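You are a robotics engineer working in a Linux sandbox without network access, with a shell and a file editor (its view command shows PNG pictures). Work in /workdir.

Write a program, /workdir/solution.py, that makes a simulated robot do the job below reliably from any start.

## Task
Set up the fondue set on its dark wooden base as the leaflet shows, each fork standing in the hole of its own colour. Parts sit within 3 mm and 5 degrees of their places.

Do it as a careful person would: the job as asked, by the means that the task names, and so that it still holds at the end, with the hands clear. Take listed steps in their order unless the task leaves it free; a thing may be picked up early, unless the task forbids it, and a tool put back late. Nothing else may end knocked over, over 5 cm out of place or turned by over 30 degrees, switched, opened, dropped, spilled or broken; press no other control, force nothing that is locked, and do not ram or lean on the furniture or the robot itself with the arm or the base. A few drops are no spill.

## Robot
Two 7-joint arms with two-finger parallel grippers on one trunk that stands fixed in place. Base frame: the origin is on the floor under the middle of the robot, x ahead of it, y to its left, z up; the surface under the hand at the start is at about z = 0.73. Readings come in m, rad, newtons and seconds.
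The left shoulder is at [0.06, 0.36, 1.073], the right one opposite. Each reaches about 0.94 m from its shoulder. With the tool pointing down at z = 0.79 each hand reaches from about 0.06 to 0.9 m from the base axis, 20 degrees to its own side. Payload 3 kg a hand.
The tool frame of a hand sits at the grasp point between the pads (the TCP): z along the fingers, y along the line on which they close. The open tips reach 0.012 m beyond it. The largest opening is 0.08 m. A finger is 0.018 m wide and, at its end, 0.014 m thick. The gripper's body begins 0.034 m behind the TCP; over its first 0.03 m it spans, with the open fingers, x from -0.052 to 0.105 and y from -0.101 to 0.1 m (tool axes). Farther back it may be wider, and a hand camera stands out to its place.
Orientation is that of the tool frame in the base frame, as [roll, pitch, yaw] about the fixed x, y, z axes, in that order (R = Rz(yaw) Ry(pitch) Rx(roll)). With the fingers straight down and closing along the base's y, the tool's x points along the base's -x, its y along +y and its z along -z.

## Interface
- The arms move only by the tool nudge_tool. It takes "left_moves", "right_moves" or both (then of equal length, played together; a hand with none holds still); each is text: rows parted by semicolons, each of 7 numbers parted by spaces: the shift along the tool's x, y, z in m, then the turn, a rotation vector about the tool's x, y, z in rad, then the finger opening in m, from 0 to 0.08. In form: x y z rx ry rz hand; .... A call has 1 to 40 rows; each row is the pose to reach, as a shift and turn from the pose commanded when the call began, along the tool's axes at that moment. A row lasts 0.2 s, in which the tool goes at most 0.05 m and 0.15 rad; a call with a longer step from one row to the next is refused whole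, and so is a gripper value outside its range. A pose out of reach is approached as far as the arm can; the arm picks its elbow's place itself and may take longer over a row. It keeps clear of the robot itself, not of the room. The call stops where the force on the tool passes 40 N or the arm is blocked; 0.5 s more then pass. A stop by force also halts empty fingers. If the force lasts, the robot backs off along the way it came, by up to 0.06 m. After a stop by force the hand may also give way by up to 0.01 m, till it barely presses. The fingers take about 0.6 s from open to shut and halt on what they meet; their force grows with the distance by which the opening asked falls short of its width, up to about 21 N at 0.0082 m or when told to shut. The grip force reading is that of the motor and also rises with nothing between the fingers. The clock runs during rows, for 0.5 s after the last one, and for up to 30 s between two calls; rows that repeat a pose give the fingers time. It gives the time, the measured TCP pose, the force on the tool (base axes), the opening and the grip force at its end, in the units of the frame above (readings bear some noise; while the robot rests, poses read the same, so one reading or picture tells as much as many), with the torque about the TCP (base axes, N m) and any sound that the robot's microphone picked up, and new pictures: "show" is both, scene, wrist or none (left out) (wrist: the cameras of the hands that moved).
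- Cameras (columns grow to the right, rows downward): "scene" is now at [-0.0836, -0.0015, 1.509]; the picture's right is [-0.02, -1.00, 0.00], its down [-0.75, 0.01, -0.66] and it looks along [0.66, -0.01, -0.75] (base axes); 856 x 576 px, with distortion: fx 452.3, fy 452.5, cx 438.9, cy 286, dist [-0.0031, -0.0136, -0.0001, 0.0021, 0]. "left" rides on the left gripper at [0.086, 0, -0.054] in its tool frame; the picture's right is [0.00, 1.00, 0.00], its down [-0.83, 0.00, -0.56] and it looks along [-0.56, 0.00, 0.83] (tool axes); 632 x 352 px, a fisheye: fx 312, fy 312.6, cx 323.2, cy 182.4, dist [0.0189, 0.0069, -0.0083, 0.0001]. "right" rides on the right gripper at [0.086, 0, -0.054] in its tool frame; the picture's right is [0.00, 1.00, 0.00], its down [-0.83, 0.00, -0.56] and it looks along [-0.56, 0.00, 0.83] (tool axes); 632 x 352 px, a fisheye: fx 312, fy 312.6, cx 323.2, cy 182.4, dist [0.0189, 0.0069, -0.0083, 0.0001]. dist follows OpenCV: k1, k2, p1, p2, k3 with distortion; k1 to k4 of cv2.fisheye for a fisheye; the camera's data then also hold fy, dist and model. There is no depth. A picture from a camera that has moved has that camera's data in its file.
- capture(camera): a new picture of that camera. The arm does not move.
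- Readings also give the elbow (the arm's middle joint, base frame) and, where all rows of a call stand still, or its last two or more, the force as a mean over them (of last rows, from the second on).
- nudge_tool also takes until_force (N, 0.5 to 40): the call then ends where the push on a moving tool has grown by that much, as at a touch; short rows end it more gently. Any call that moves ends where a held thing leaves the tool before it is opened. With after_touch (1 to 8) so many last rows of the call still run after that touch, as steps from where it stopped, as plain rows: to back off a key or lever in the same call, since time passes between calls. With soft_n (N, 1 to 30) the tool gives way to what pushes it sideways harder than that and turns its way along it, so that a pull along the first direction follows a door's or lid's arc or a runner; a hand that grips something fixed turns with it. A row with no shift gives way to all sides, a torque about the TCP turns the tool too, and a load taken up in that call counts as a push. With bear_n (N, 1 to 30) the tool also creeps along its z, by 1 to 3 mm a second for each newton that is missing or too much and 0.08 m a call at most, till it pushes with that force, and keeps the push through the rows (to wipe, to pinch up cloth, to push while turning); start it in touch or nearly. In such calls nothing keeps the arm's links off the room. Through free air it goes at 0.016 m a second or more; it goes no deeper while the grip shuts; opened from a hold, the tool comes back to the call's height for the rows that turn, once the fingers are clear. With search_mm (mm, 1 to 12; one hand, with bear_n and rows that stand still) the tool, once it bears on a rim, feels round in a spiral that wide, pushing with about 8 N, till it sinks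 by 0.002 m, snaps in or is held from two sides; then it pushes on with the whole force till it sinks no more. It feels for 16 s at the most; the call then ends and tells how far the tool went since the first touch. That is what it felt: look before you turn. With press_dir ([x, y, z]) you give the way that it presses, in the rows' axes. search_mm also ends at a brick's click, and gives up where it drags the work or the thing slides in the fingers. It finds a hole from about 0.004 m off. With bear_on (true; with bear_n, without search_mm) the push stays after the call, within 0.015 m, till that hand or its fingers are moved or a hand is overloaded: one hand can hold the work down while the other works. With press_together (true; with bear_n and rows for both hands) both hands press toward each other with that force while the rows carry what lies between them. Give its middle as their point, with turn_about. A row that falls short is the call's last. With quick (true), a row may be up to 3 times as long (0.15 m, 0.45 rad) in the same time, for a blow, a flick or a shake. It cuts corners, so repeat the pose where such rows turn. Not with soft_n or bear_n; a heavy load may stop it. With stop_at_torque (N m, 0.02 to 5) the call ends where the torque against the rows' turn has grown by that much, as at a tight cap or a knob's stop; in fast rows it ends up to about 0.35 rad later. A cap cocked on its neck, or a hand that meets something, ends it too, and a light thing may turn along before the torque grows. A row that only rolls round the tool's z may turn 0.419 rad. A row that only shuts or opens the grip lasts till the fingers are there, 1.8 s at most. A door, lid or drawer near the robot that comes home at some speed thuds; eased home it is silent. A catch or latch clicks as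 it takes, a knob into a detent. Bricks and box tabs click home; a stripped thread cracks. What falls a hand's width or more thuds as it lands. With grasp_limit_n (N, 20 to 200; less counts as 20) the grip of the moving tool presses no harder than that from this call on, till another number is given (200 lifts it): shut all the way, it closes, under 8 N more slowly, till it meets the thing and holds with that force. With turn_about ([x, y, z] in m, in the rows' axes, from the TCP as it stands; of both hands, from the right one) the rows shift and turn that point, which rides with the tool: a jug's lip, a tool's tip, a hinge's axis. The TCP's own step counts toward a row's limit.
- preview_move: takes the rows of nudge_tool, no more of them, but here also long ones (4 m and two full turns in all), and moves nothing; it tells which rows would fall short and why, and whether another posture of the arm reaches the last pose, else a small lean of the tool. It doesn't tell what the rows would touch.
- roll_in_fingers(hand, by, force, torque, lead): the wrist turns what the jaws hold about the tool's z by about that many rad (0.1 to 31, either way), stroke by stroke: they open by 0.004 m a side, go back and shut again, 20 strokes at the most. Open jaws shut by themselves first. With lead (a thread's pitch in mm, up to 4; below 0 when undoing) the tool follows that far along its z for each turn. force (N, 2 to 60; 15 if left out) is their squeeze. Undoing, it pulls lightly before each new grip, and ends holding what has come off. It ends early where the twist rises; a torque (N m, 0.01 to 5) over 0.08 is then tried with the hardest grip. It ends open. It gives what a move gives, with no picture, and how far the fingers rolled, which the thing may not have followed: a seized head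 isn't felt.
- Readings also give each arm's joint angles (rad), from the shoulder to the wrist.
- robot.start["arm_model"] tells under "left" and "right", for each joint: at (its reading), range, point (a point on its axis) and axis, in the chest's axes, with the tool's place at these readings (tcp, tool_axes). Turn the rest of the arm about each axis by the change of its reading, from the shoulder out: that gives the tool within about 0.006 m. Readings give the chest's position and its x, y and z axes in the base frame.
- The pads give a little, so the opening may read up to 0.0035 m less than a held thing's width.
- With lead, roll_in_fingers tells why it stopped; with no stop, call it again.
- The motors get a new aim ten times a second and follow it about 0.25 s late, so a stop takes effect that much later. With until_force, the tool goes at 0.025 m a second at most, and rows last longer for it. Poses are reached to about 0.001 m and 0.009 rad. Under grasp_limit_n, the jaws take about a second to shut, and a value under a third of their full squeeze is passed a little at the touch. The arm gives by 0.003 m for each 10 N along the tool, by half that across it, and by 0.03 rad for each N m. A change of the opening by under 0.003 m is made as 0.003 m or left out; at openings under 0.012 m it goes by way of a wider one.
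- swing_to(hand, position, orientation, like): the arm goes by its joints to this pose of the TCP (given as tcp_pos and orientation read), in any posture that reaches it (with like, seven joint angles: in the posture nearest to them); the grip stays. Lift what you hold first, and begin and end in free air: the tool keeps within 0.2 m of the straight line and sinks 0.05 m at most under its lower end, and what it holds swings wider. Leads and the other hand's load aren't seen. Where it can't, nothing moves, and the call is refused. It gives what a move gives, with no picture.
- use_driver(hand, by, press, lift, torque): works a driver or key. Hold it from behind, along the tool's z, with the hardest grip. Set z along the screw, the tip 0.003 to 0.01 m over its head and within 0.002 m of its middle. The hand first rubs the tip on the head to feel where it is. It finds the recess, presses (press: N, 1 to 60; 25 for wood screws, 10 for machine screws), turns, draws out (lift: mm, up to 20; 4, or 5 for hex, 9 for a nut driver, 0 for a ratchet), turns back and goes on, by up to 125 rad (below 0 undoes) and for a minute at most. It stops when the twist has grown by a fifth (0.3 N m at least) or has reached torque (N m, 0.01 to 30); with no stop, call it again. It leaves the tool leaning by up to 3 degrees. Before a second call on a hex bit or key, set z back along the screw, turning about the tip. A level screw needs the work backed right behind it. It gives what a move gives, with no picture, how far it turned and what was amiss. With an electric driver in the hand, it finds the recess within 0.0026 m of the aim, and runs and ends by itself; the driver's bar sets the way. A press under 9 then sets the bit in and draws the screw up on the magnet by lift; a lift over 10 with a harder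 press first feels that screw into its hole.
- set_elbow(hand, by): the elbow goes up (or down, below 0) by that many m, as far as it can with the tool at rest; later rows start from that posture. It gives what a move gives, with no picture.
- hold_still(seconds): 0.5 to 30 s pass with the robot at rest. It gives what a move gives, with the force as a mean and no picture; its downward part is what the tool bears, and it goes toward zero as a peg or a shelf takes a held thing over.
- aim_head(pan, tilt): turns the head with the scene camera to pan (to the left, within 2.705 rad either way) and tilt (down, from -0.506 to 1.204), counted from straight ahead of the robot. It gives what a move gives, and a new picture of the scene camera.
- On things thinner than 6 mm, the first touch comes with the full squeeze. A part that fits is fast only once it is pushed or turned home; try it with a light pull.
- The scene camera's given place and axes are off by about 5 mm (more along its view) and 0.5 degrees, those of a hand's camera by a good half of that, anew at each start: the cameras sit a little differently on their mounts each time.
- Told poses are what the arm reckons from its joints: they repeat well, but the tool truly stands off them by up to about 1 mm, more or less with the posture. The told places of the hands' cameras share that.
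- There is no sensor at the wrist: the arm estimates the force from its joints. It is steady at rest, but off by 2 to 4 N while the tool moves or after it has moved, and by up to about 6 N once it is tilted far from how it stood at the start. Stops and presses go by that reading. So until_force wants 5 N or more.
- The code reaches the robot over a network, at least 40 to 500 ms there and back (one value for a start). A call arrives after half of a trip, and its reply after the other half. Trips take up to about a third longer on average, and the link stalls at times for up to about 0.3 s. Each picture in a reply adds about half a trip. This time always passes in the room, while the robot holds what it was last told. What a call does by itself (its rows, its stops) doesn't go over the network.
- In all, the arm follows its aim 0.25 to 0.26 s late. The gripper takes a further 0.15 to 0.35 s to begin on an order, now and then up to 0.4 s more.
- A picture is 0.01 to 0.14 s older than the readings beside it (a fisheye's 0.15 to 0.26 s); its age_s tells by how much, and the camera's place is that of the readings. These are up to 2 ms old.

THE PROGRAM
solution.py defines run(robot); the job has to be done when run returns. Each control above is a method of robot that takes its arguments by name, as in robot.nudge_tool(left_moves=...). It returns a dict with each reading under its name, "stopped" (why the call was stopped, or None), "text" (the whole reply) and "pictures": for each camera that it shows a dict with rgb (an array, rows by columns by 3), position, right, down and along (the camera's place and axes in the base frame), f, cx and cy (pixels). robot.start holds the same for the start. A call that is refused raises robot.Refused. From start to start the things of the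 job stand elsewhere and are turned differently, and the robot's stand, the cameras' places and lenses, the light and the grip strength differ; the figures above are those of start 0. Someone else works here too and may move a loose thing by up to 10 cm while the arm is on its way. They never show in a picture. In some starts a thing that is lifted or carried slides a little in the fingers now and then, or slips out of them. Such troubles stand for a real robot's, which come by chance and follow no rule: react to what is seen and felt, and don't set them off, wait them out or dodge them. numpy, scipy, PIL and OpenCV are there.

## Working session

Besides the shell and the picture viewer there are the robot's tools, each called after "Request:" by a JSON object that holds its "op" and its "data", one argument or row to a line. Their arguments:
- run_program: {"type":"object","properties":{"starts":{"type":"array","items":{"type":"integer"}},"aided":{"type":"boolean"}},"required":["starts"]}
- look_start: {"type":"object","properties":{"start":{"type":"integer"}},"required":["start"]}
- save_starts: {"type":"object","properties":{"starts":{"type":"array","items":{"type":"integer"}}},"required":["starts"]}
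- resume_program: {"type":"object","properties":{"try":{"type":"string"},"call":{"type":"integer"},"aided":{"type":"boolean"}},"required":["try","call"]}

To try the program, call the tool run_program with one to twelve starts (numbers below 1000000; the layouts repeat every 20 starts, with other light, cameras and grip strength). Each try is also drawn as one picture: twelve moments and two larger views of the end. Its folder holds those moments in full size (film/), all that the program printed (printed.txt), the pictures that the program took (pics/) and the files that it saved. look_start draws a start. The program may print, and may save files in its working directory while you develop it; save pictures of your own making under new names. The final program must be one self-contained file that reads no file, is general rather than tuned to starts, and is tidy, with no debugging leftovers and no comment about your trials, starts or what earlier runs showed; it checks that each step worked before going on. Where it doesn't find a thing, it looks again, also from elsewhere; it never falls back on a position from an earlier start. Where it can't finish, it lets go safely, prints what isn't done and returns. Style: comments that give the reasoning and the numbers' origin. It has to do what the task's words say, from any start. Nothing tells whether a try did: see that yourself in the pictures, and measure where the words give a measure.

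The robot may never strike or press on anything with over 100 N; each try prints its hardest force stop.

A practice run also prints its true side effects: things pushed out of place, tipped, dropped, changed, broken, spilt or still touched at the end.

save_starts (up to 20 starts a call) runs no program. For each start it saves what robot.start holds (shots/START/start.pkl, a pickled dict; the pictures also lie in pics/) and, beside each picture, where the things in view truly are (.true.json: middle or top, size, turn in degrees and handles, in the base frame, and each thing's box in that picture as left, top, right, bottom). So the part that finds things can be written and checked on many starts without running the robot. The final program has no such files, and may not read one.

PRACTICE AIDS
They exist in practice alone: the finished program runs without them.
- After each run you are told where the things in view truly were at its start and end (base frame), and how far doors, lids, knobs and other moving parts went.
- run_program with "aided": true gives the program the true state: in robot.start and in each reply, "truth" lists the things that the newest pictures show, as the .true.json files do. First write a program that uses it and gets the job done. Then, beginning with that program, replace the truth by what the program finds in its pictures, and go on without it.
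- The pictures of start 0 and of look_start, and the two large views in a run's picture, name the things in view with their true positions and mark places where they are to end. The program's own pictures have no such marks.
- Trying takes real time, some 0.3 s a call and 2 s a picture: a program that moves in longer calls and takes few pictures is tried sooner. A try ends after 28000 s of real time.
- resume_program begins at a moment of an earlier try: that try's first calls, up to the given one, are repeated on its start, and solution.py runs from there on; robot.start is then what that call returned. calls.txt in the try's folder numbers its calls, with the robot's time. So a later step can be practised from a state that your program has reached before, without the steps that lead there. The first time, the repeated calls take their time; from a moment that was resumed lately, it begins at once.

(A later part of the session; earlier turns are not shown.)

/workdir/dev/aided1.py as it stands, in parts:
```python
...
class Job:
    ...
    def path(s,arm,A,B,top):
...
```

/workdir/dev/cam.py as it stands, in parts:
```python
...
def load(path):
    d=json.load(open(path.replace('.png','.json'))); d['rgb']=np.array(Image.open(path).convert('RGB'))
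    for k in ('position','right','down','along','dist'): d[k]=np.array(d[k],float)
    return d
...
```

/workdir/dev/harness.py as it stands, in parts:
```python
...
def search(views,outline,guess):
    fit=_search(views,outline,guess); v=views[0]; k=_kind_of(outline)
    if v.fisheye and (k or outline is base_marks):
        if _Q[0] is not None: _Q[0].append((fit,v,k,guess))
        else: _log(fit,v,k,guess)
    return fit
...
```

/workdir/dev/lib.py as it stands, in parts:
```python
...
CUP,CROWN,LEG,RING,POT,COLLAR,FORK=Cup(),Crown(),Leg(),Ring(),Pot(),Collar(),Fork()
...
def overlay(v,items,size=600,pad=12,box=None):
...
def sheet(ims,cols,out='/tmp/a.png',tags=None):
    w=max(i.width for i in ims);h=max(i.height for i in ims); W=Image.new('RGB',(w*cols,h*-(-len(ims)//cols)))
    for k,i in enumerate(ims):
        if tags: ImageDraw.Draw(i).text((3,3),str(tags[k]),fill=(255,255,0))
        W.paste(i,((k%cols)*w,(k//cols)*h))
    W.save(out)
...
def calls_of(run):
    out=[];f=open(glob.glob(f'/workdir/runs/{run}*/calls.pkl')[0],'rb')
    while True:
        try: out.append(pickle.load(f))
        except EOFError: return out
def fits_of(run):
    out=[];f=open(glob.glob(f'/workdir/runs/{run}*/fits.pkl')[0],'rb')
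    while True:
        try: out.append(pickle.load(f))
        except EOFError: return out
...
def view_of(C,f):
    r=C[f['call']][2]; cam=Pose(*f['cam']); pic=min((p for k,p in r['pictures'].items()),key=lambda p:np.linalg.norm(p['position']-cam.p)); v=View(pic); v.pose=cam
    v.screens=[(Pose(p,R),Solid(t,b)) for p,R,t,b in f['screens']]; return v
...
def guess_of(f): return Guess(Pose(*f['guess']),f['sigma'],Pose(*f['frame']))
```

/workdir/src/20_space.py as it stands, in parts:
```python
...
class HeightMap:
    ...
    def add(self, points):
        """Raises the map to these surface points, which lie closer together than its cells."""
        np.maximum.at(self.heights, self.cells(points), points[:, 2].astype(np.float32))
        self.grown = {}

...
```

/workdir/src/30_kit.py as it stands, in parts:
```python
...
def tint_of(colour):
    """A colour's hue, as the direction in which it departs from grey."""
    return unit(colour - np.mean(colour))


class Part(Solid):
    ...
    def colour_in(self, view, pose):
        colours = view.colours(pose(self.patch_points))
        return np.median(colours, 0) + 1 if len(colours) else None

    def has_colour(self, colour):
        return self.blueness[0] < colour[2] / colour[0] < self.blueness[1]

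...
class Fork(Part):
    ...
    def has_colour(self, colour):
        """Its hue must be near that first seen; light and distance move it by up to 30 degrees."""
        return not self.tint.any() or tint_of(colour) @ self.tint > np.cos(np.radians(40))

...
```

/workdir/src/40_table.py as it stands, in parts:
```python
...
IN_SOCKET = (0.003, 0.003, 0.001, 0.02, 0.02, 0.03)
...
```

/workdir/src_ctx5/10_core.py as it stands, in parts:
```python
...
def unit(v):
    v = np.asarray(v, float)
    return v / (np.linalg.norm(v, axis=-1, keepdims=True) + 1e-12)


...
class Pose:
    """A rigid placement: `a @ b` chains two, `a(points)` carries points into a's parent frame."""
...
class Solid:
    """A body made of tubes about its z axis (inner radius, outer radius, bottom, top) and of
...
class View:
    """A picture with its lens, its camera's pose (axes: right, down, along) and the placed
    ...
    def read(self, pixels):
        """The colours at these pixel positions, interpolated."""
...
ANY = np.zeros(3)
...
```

```bash
cd /workdir; cat > dev/t_fork2.py <<'E'
exec(open('/workdir/dev/lib.py').read())
import os
if not os.path.exists('/tmp/forkobs.pkl'):
  O=[]
  for run in ('014_start1','014_start8','014_start4','013_start3','014_start19'):
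    F=fits_of(run); C=calls_of(run); seen=set()
    for i,f in enumerate(F):
        if f['name']!='fork' or f.get('tint') is None or not np.any(f['tint']): continue
        r=C[f['call']][2]; T=[t for t in r.get('truth') or [] if t['name']=='fondue fork']
        if not T: continue
        P=Pose(*f['pose']); c=P(FORK.middle); t=min(T,key=lambda t:np.linalg.norm(c-t['centre']))
        if np.linalg.norm(c-t['centre'])>.007 or (f['call'],tuple(t['centre'])) in seen: continue
        v=view_of(C,f); col=FORK.colour_in(v,P)
        if col is None or tint_of(col)@f['tint']<.75 or np.linalg.norm(v.pose.p-c)>.3: continue
        seen.add((f['call'],tuple(t['centre'])))
        pic=min((p for k,p in r['pictures'].items()),key=lambda p:np.linalg.norm(p['position']-v.pose.p))
        O.append((run,i,f,t,col,pic))
  pickle.dump(O,open('/tmp/forkobs.pkl','wb'))
O=pickle.load(open('/tmp/forkobs.pkl','rb')); print(len(O))
def view(f,pic):
    v=View(pic); v.pose=Pose(*f['cam']); v.screens=[(Pose(p,R),Solid(t,b)) for p,R,t,b in f['screens']]; return v
first={}
for run,i,f,t,col,pic in O: first.setdefault((run,tuple(f['tint'])),col)
def perp(col,w):
    h=unit(col); w=np.array(w); return -unit(w-(w@h)*h)
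modes={'tint':lambda f,c:f['tint'],'any':lambda f,c:ANY,'perp':lambda f,c:perp(c,(1,.9,.75)),'perpw':lambda f,c:perp(c,(1,.8,.6))}
for m in sys.argv[1:]:
  E={0:[],1:[]}
  for run,i,f,t,col,pic in O[::1]:
    held=not np.allclose(f['sigma'],IN_SOCKET); k=Fork(); k.tint=modes[m](f,first[run,tuple(f['tint'])]); v=view(f,pic)
    if held and i%3: continue
    fit=search([v],k.outline,guess_of(f)); E[held].append((fit.support,*(fit.pose(k.middle)-t['centre'])*1e3))
  for h in E:
    e=np.array(E[h]); d=np.hypot(e[:,1],e[:,2]); print(m,'held' if h else 'stand',len(e),'sup q',np.round(np.quantile(e[:,0],[0,.05,.25,.5]),2),'xy q',np.round(np.quantile(d,[.5,.9,.97,1]),1),'z',np.round(np.quantile(e[:,3],[0,.1,.5,.9,1]),1),flush=True)
E
time python dev/t_fork2.py tint any perp perpw
```

```text
212
tint stand 69 sup q [0.34 0.54 0.66 0.76] xy q [1.1 2.3 3.  3.6] z [-1.1 -0.8  0.1  1.   1.5]
tint held 46 sup q [0.42 0.51 0.65 0.78] xy q [1.1 1.8 2.3 2.9] z [-2.3 -1.5  0.4  1.3  3.2]
any stand 69 sup q [0.62 0.64 0.76 0.87] xy q [1.2 1.9 2.7 3.7] z [-1.1 -0.8  0.1  0.9  1.5]
any held 46 sup q [0.62 0.67 0.8  0.86] xy q [1.  1.8 2.1 3. ] z [-2.3 -1.2  0.2  1.1  3.2]
perp stand 69 sup q [0.41 0.51 0.66 0.78] xy q [1.2 2.3 3.  5. ] z [-1.1 -0.8  0.   0.9  1.5]
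perp held 46 sup q [0.45 0.53 0.63 0.78] xy q [1.1 2.6 3.  5.7] z [-2.4 -1.4  0.2  1.2  3.2]
perpw stand 69 sup q [0.46 0.53 0.66 0.8 ] xy q [1.2 2.2 3.  5.3] z [-1.1 -0.8  0.   0.9  1.5]
perpw held 46 sup q [0.46 0.52 0.61 0.78] xy q [1.3 2.7 3.  5.7] z [-2.4 -1.4  0.2  1.2  3.2]
real	0m53.998s
user	0m53.815s
sys	0m0.613s
```

```bash
cd /workdir; cat > /tmp/t3.py <<'E'
import sys; sys.argv=sys.argv[:1]
exec(open('/workdir/dev/t_fork2.py').read())
ims=[];tags=[]
for run,i,f,t,col,pic in O:
    held=not np.allclose(f['sigma'],IN_SOCKET); k=Fork(); v=view(f,pic)
    if held and i%3: continue
    fit=search([v],k.outline,guess_of(f)); e=(fit.pose(k.middle)-t['centre'])*1e3
    if np.hypot(*e[:2])>1.95: ims.append(overlay(v,[(k.outline,fit.pose)],size=320,pad=25)); tags.append('%s %d %.2f %s'%(run[4:],i,fit.support,np.round(e,1)))
sheet(ims[:12],4,tags=tags)
# false supports
S=[]
for run in ('014_start1','014_start4'):
    F=fits_of(run); C=calls_of(run)
    for i,f in enumerate(F[:330]):
        if f['name']!='fork' or f['support']>.44 or not np.allclose(f['sigma'],IN_SOCKET): continue
        v=view_of(C,f); k=Fork(); fit=search([v],k.outline,guess_of(f)); k.tint=f['tint']; c=k.colour_in(v,fit.pose)
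        if fit.in_view>.25: S.append((fit.support,c is None or k.has_colour(c),i))
S.sort(reverse=True); print(len(S),[(round(a,2),b,i) for a,b,i in S[:20]])
E
python /tmp/t3.py
```

```text
212
115 [(np.float64(0.79), np.True_, 264), (np.float64(0.64), np.False_, 144), (np.float64(0.6), np.True_, 256), (np.float64(0.57), np.True_, 136), (np.float64(0.56), np.True_, 266), (np.float64(0.51), np.True_, 282), (np.float64(0.5), np.False_, 268), (np.float64(0.48), np.True_, 146), (np.float64(0.48), np.True_, 148), (np.float64(0.48), np.True_, 162), (np.float64(0.47), np.False_, 241), (np.float64(0.47), np.False_, 234), (np.float64(0.46), np.False_, 267), (np.float64(0.46), np.True_, 147), (np.float64(0.45), np.False_, 257), (np.float64(0.45), np.False_, 250), (np.float64(0.43), np.True_, 233), (np.float64(0.43), np.True_, 226), (np.float64(0.42), np.True_, 240), (np.float64(0.4), np.False_, 217)]
```

View /tmp/a.png

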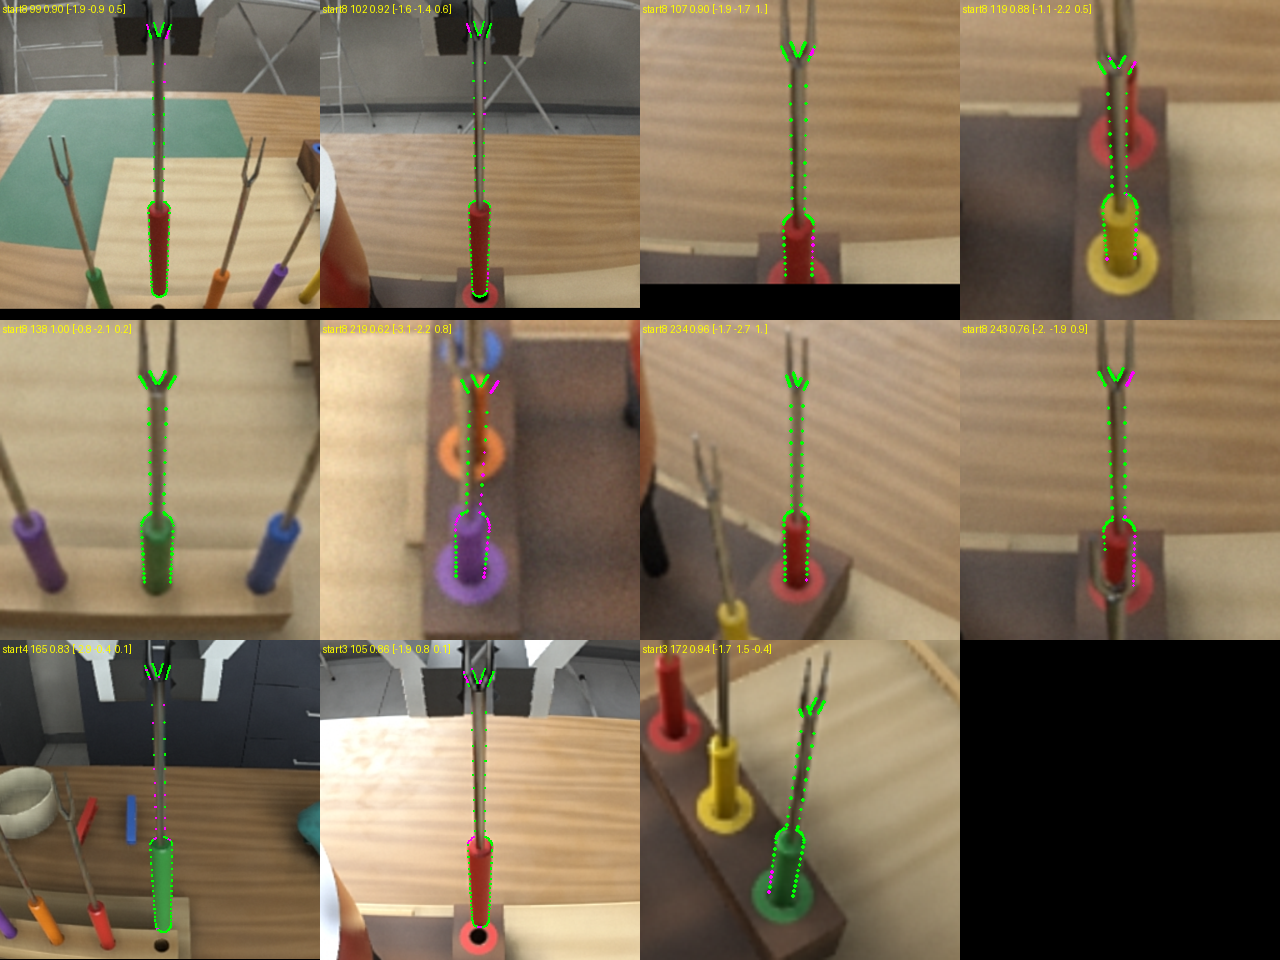

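```bash
cd /workdir; cat > /tmp/t4.py <<'E'
import sys; sys.argv=sys.argv[:1]
exec(open('/workdir/dev/t_fork2.py').read())
def unl(c,r,k=10,s=.75):
    d=np.log(c+k)-np.log(r+k); return np.linalg.norm(d-s*d.mean(-1,keepdims=True),axis=-1)
G={}
for run,i,f,t,col,pic in O: G.setdefault((run,tuple(f['tint'])),[]).append(col)
for (run,t),cs in G.items():
    cs=np.array(cs); r=cs[0]; others=[np.array(c) for (r2,t2),c in G.items() if r2==run and t2!=t]
    print(run[4:],r.astype(int),len(cs),'own %.2f %.2f'%(np.median(unl(cs,r)),unl(cs,r).max()),'other %.2f'%min(unl(o,r).min() for o in others),'wood',np.round([unl(np.array(w),r) for w in ((220,190,140),(170,120,75),(80,60,48))],2))
ims=[]
for run,calls in (('014_start1',(122,123,124,125)),('014_start4',(235,236,237,238,239,240))):
    C=calls_of(run)
    for c in calls:
        for k,p in C[c][2].get('pictures',{}).items(): ims.append(Image.fromarray(p['rgb']).resize((632,352)).rotate(180*(k!='scene'))); ImageDraw.Draw(ims[-1]).text((3,3),'%s %d %s'%(run,c,k),fill=(255,255,0))
sheet(ims[:6],2)
E
python /tmp/t4.py
```

```text
212Traceback (most recent call last):
  File "/tmp/t4.py", line 9, in <module>
    print(run[4:],r.astype(int),len(cs),'own %.2f %.2f'%(np.median(unl(cs,r)),unl(cs,r).max()),'other %.2f'%min(unl(o,r).min() for o in others),'wood',np.round([unl(np.array(w),r) for w in ((220,190,140),(170,120,75),(80,60,48))],2))
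                                                                                                            ~~~^^^^^^^^^^^^^^^^^^^^^^^^^^^^^^^^
ValueError: min() iterable argument is empty
```

View /tmp/a.png

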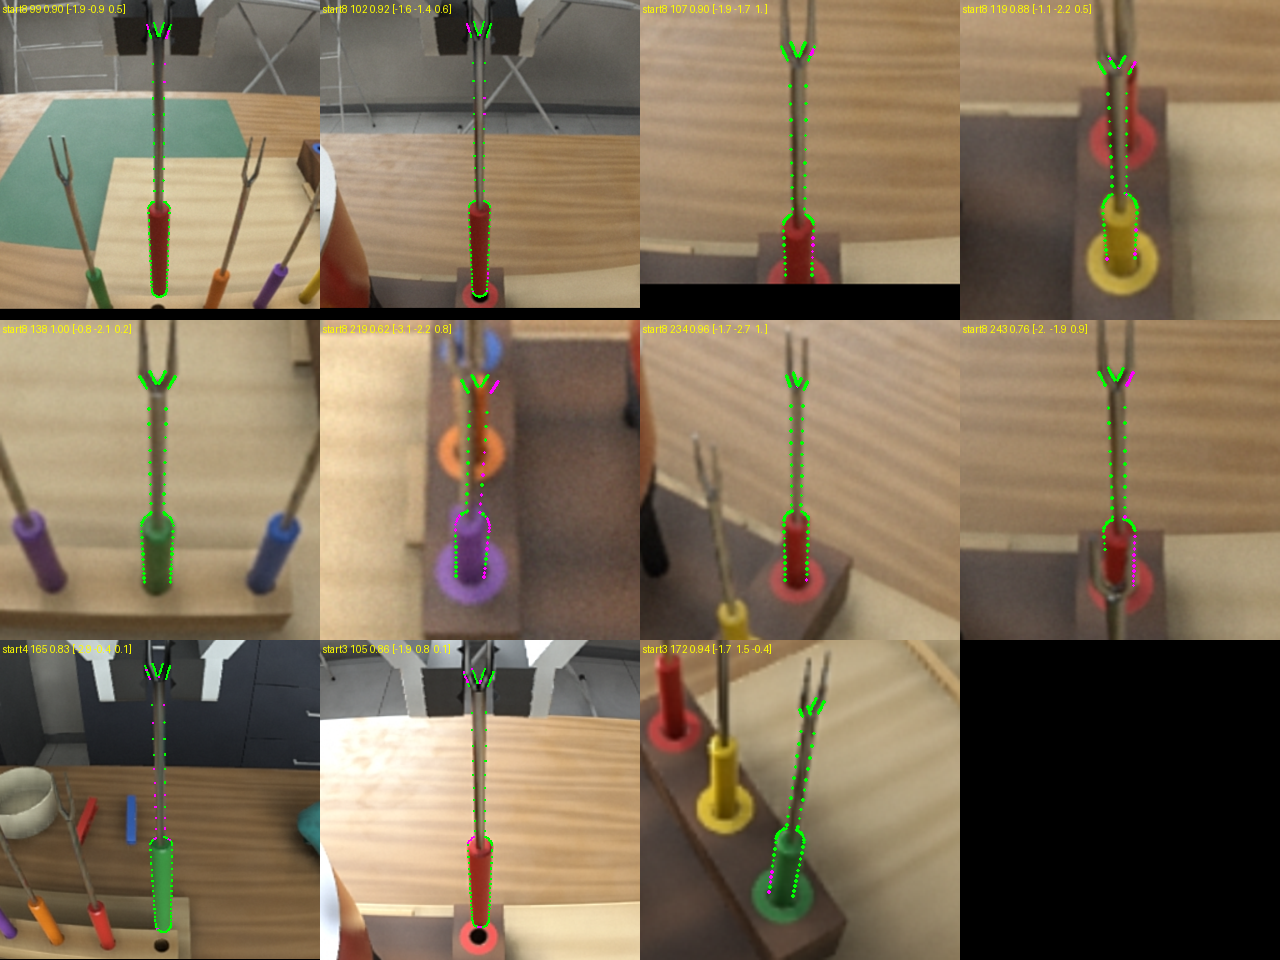

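```bash
cd /workdir; sed -i "s/min(unl(o,r).min() for o in others)/min([unl(o,r).min() for o in others]+[9])/" /tmp/t4.py; python /tmp/t4.py && cp /tmp/a.png /tmp/b.png
```

```text
212
start1 [108  46  32] 3 own 0.02 0.11 other 9.00 wood [0.67 0.4  0.44]
start8 [108  40  26] 8 own 0.17 0.29 other 0.32 wood [0.77 0.51 0.56]
start8 [137 105  31] 7 own 0.31 0.38 other 0.26 wood [0.72 0.48 0.68]
start8 [69 85 43] 16 own 0.14 0.32 other 0.58 wood [0.48 0.44 0.34]
start8 [ 91  90 126] 23 own 0.35 0.41 other 0.31 wood [0.59 0.76 0.57]
start8 [152  86  41] 8 own 0.32 0.55 other 0.28 wood [0.59 0.3  0.51]
start8 [97 65 82] 9 own 0.21 0.29 other 0.30 wood [0.47 0.52 0.3 ]
start4 [ 66 102 177] 19 own 0.14 0.20 other 0.60 wood [0.97 1.17 0.97]
start4 [221 187  39] 18 own 0.11 0.24 other 0.29 wood [0.92 0.73 0.98]
start4 [ 60 125  58] 6 own 0.10 0.12 other 0.88 wood [0.66 0.74 0.65]
start4 [164  56  42] 6 own 0.14 0.15 other 0.57 wood [0.75 0.5  0.61]
start4 [127  82 160] 6 own 0.09 0.11 other 0.59 wood [0.68 0.82 0.66]
start4 [209 118  35] 6 own 0.12 0.14 other 0.27 wood [0.86 0.61 0.85]
start3 [124  52  35] 8 own 0.18 0.30 other 0.29 wood [0.67 0.4  0.49]
start3 [156 119  37] 6 own 0.27 0.46 other 0.24 wood [0.68 0.45 0.68]
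start3 [74 97 50] 7 own 0.24 0.36 other 0.65 wood [0.46 0.46 0.37]
start3 [ 70  77 110] 6 own 0.11 0.30 other 0.36 wood [0.68 0.84 0.61]
start3 [157  87  38] 6 own 0.19 0.44 other 0.24 wood [0.66 0.37 0.59]
start3 [100  65  92] 7 own 0.13 0.23 other 0.38 wood [0.52 0.59 0.38]
start19 [ 78  90 125] 12 own 0.21 0.35 other 0.34 wood [0.67 0.84 0.64]
start19 [159 124  38] 12 own 0.24 0.44 other 1.02 wood [0.68 0.45 0.68]
start19 [98 66 97] 13 own 0.11 0.21 other 0.30 wood [0.54 0.62 0.41]
```

View /tmp/b.png

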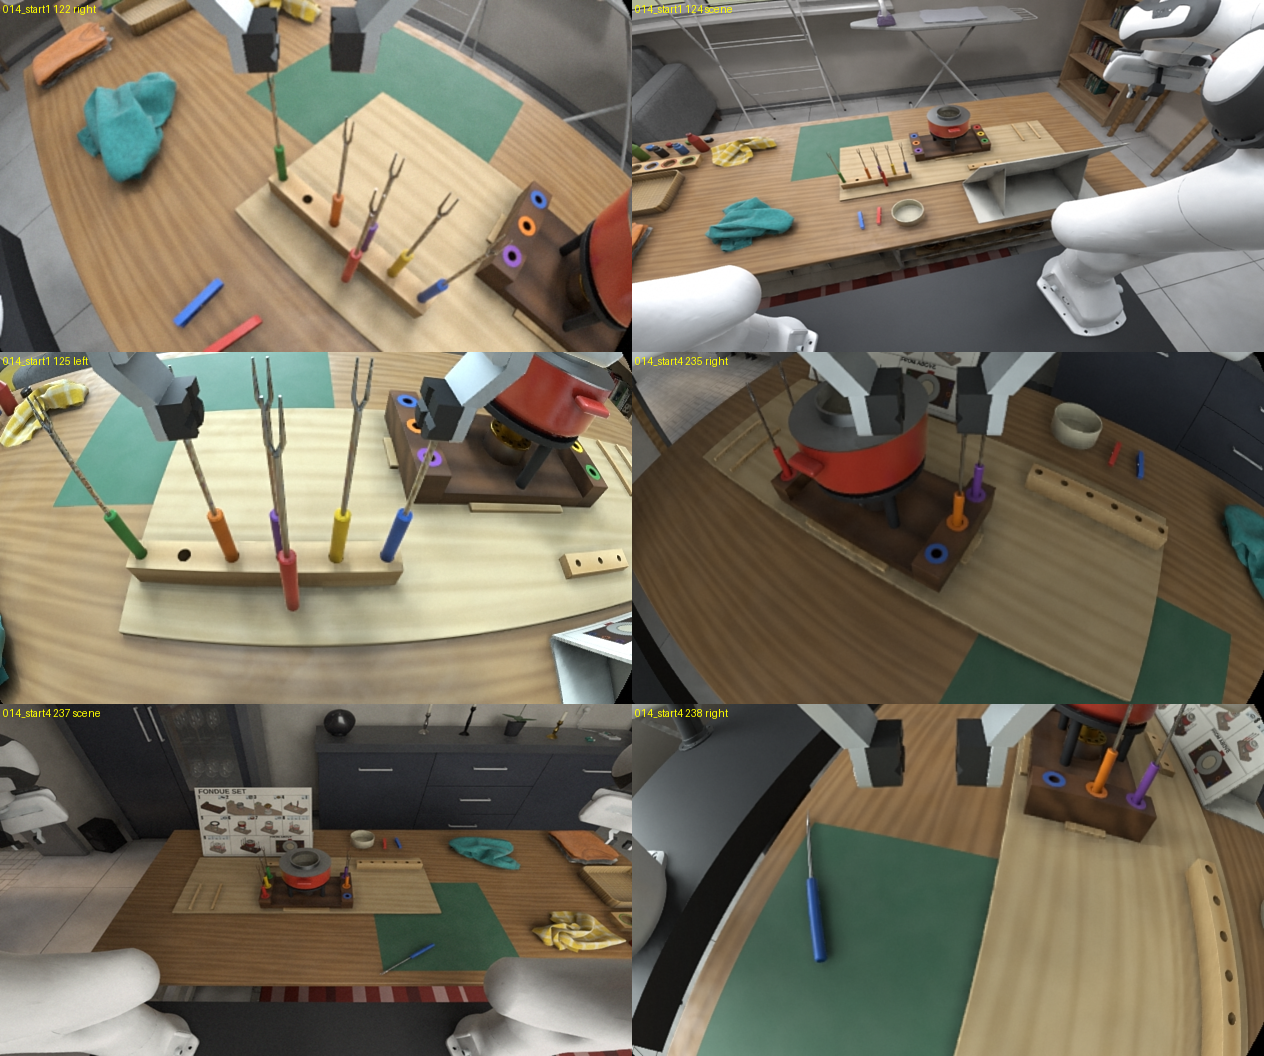

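```bash
cd /workdir; cat > /tmp/t5.py <<'E'
exec(open('/workdir/dev/lib.py').read())
ims=[];tags=[]
for run in ('014_start1','014_start4'):
    F=fits_of(run); C=calls_of(run)
    for i,f in enumerate(F[:330]):
        if f['name']!='fork' or f['support']>.44 or not np.allclose(f['sigma'],IN_SOCKET): continue
        v=view_of(C,f); k=Fork(); fit=search([v],k.outline,guess_of(f)); k.tint=f['tint']; c=k.colour_in(v,fit.pose)
        if fit.in_view>.25 and fit.support>.47 and (c is None or k.has_colour(c)):
            k.tint=ANY; ims.append(overlay(v,[(k.outline,fit.pose)],size=300,pad=25)); tags.append('%s %d %.2f v%.2f %s'%(run[4:],i,fit.support,fit.in_view,None if c is None else c.astype(int)))
sheet(ims[:8],4,tags=tags)
E
python /tmp/t5.py
```

```text
(no output)
```

View /tmp/a.png

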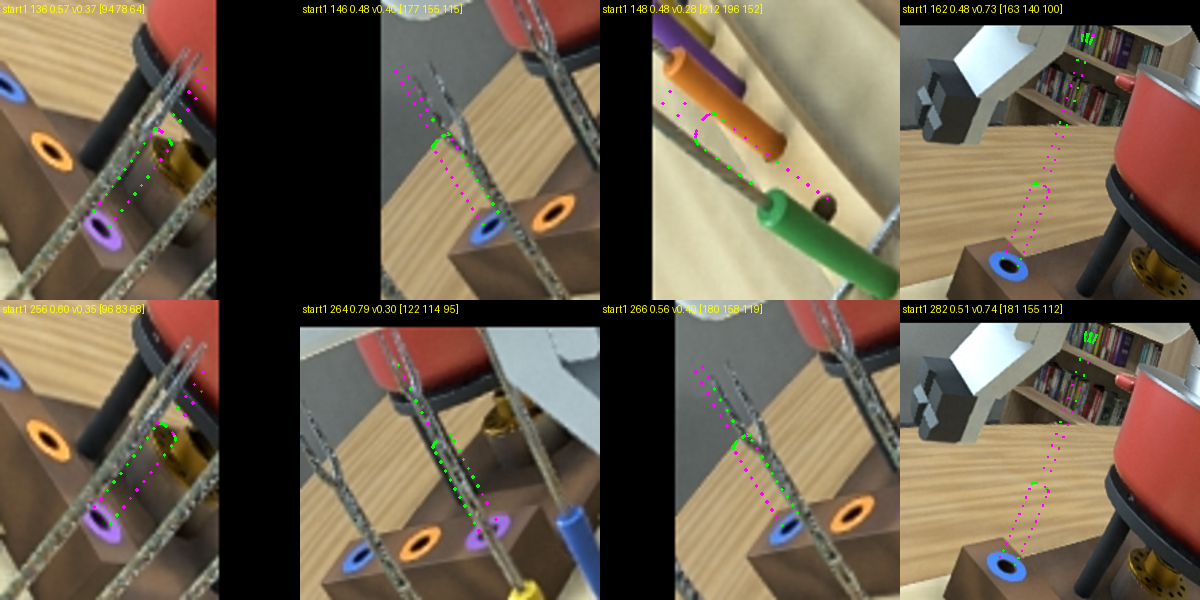

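```bash
cd /workdir; cat > /tmp/t6.py <<'E'
import sys; sys.argv=sys.argv[:1]
exec(open('/workdir/dev/t_fork2.py').read())
def chroma(c): l=np.log(c+10); return l-l.mean(-1,keepdims=True)
G={}
for run,i,f,t,col,pic in O: G.setdefault((run,tuple(f['tint'])),[]).append(col)
for (run,t),cs in G.items():
    c=chroma(np.array(cs)); r=c[0]; ratio=c@r/(r@r); ang=np.degrees(np.arccos(np.clip(unit(c)@unit(r),-1,1)))
    print(run[4:],cs[0].astype(int),'|r| %.2f ratio %.2f..%.2f angle %.0f'%(np.linalg.norm(r),ratio.min(),ratio.max(),ang.max()))
E
python /tmp/t6.py; for r in 013_start3 014_start1 014_start4 014_start8; do grep " pot sup" runs/$r/log.txt | sed 's/.* p \[\(.*\)\] d .*truth \(\[[^]]*\]\).*/\1 \2/' | awk '{printf "%s|", $0}'; echo; grep "=> " runs/$r/log.txt | grep -v fork | cut -c7-60 | tr '\n' ';'; echo; done
```

```text
212
start1 [108  46  32] |r| 0.74 ratio 1.00..1.09 angle 4
start8 [108  40  26] |r| 0.85 ratio 1.00..1.30 angle 5
start8 [137 105  31] |r| 0.95 ratio 1.00..1.39 angle 4
start8 [69 85 43] |r| 0.43 ratio 0.97..1.07 angle 34
start8 [ 91  90 126] |r| 0.25 ratio 0.77..2.29 angle 24
start8 [152  86  41] |r| 0.81 ratio 1.00..1.64 angle 5
start8 [97 65 82] |r| 0.25 ratio 1.00..1.53 angle 34
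start4 [ 66 102 177] |r| 0.64 ratio 0.97..1.28 angle 5
start4 [221 187  39] |r| 1.20 ratio 0.92..1.19 angle 1
start4 [ 60 125  58] |r| 0.54 ratio 1.00..1.13 angle 8
start4 [164  56  42] |r| 0.91 ratio 1.00..1.14 angle 4
start4 [127  82 160] |r| 0.44 ratio 1.00..1.21 angle 2
start4 [209 118  35] |r| 1.13 ratio 1.00..1.12 angle 2
start3 [124  52  35] |r| 0.79 ratio 1.00..1.35 angle 6
start3 [156 119  37] |r| 0.93 ratio 1.00..1.47 angle 4
start3 [74 97 50] |r| 0.41 ratio 1.00..1.18 angle 32
start3 [ 70  77 110] |r| 0.30 ratio 1.00..1.91 angle 10
start3 [157  87  38] |r| 0.88 ratio 1.00..1.48 angle 4
start3 [100  65  92] |r| 0.29 ratio 1.00..1.50 angle 21
start19 [ 78  90 125] |r| 0.31 ratio 0.70..1.94 angle 15
start19 [159 124  38] |r| 0.93 ratio 1.00..1.46 angle 3
start19 [98 66 97] |r| 0.28 ratio 0.93..1.46 angle 24


785.4 110.6 740.3 [ 0.3 -0.5  0.8]|779.  109.2 771.2 [-0.2  0.1  0.6]| 730.  -200.6  867.4 [0.4 0.2 0.8]| 727.6 -199.8  846.2 [0.6 0.3 0.7]| 727.1 -199.8  841.  [0.2 0.2 0.5]| 727.8 -201.2  831.4 [ 0.7 -0.3 -0.1]|
cup off [-0.3 -0.3  1. ] tilt 0.5 yaw -105.0 misfit 0.;crown off [-0.9  0.2  0.8] tilt 0.5 yaw -121.0 misfit ;leg off [-0.2  0.5 -0.1] tilt 0.3 yaw 30.0 misfit 0.19;leg off [-0.5  0.2 -0.1] tilt 0.6 yaw -7.5 misfit 0.18;leg off [ 0.   0.2 -0.1] tilt 0.3 yaw 7.5 misfit 0.07;ring off [-0.2 -0.2  0.1] tilt 0.5 yaw -0.5 misfit 0.1;pot off [-1.  -0.6  0.7] tilt 0.2 yaw 179.4 misfit 0.4;collar off [-1.  -1.   0.3] tilt 0.1 yaw -82.5 misfit ;
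 484.6 -260.3  740.9 [ 0.5 -1.4  1.4]| 486.2 -255.2  774.3 [ 0.2 -0.8  1.8]|572.5  50.1 866.7 [0.5 0.2 1.2]|573.4  49.9 848.6 [1.4 0.2 1.1]|573.3  49.5 842.2 [ 1.3 -0.2  1.7]|573.6  49.6 832.8 [0.6 0.5 1.3]|
cup off [ 0.4 -0.4 -0. ] tilt 1.2 yaw -165.0 misfit 0.;crown off [ 1.  -0.5 -0.5] tilt 0.6 yaw 89.9 misfit 0.;leg off [-0.  -0.1  0. ] tilt 0.4 yaw -22.5 misfit 0.0;leg off [ 0.4 -0.1 -0. ] tilt 0.4 yaw -0.0 misfit 0.15;leg off [0.1 0.2 0.2] tilt 0.2 yaw -15.0 misfit 0.1;ring off [-0.3 -0.2  0.1] tilt 0.4 yaw 120.5 misfit 0.;pot off [0.5 0.2 0.7] tilt 0.0 yaw 179.4 misfit 0.29;collar off [ 0.5  0.6 -0.3] tilt 0.1 yaw 67.5 misfit 0;
755.8 279.1 741.6 [0.7 1.  2.1]|753.4 283.6 773.6 [ 0.7 -0.5  3. ]| 777.2 -102.8  866.3 [0.4 0.4 1.8]|778.4 -97.9 846.8 [ 0.5 -0.3  2.3]| 777.7 -100.4  842.4 [ 0.6 -0.4  1.9]|777.8 -99.8 843.  [0.7 0.2 1.5]|778.2 -99.6 832.7 [ 0.3 -0.6  1.2]|
cup off [-1.1 -0.4 -0. ] tilt 1.9 yaw 172.5 misfit 0.3;crown off [-0.2 -0.6 -0.1] tilt 0.9 yaw -120.5 misfit ;leg off [-0.3 -0.7 -0. ] tilt 0.7 yaw 142.5 misfit 0.2;leg off [-0.4 -0.4 -0.1] tilt 0.5 yaw 82.5 misfit 0.19;leg off [ 0.1  0.5 -0.2] tilt 0.4 yaw 7.5 misfit 0.2;ring off [ 0.2 -0.2 -0. ] tilt 0.1 yaw -119.3 misfit 0;pot off [ 0.2 -0.9  0.8] tilt 0.1 yaw 0.5 misfit 0.4;collar off [ 0.1 -0.2  0.4] tilt 0.1 yaw -105.0 misfit;grep: runs/013_start3/log.txt: No such file or directory
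grep: runs/013_start3/log.txt: No such file or directory
```

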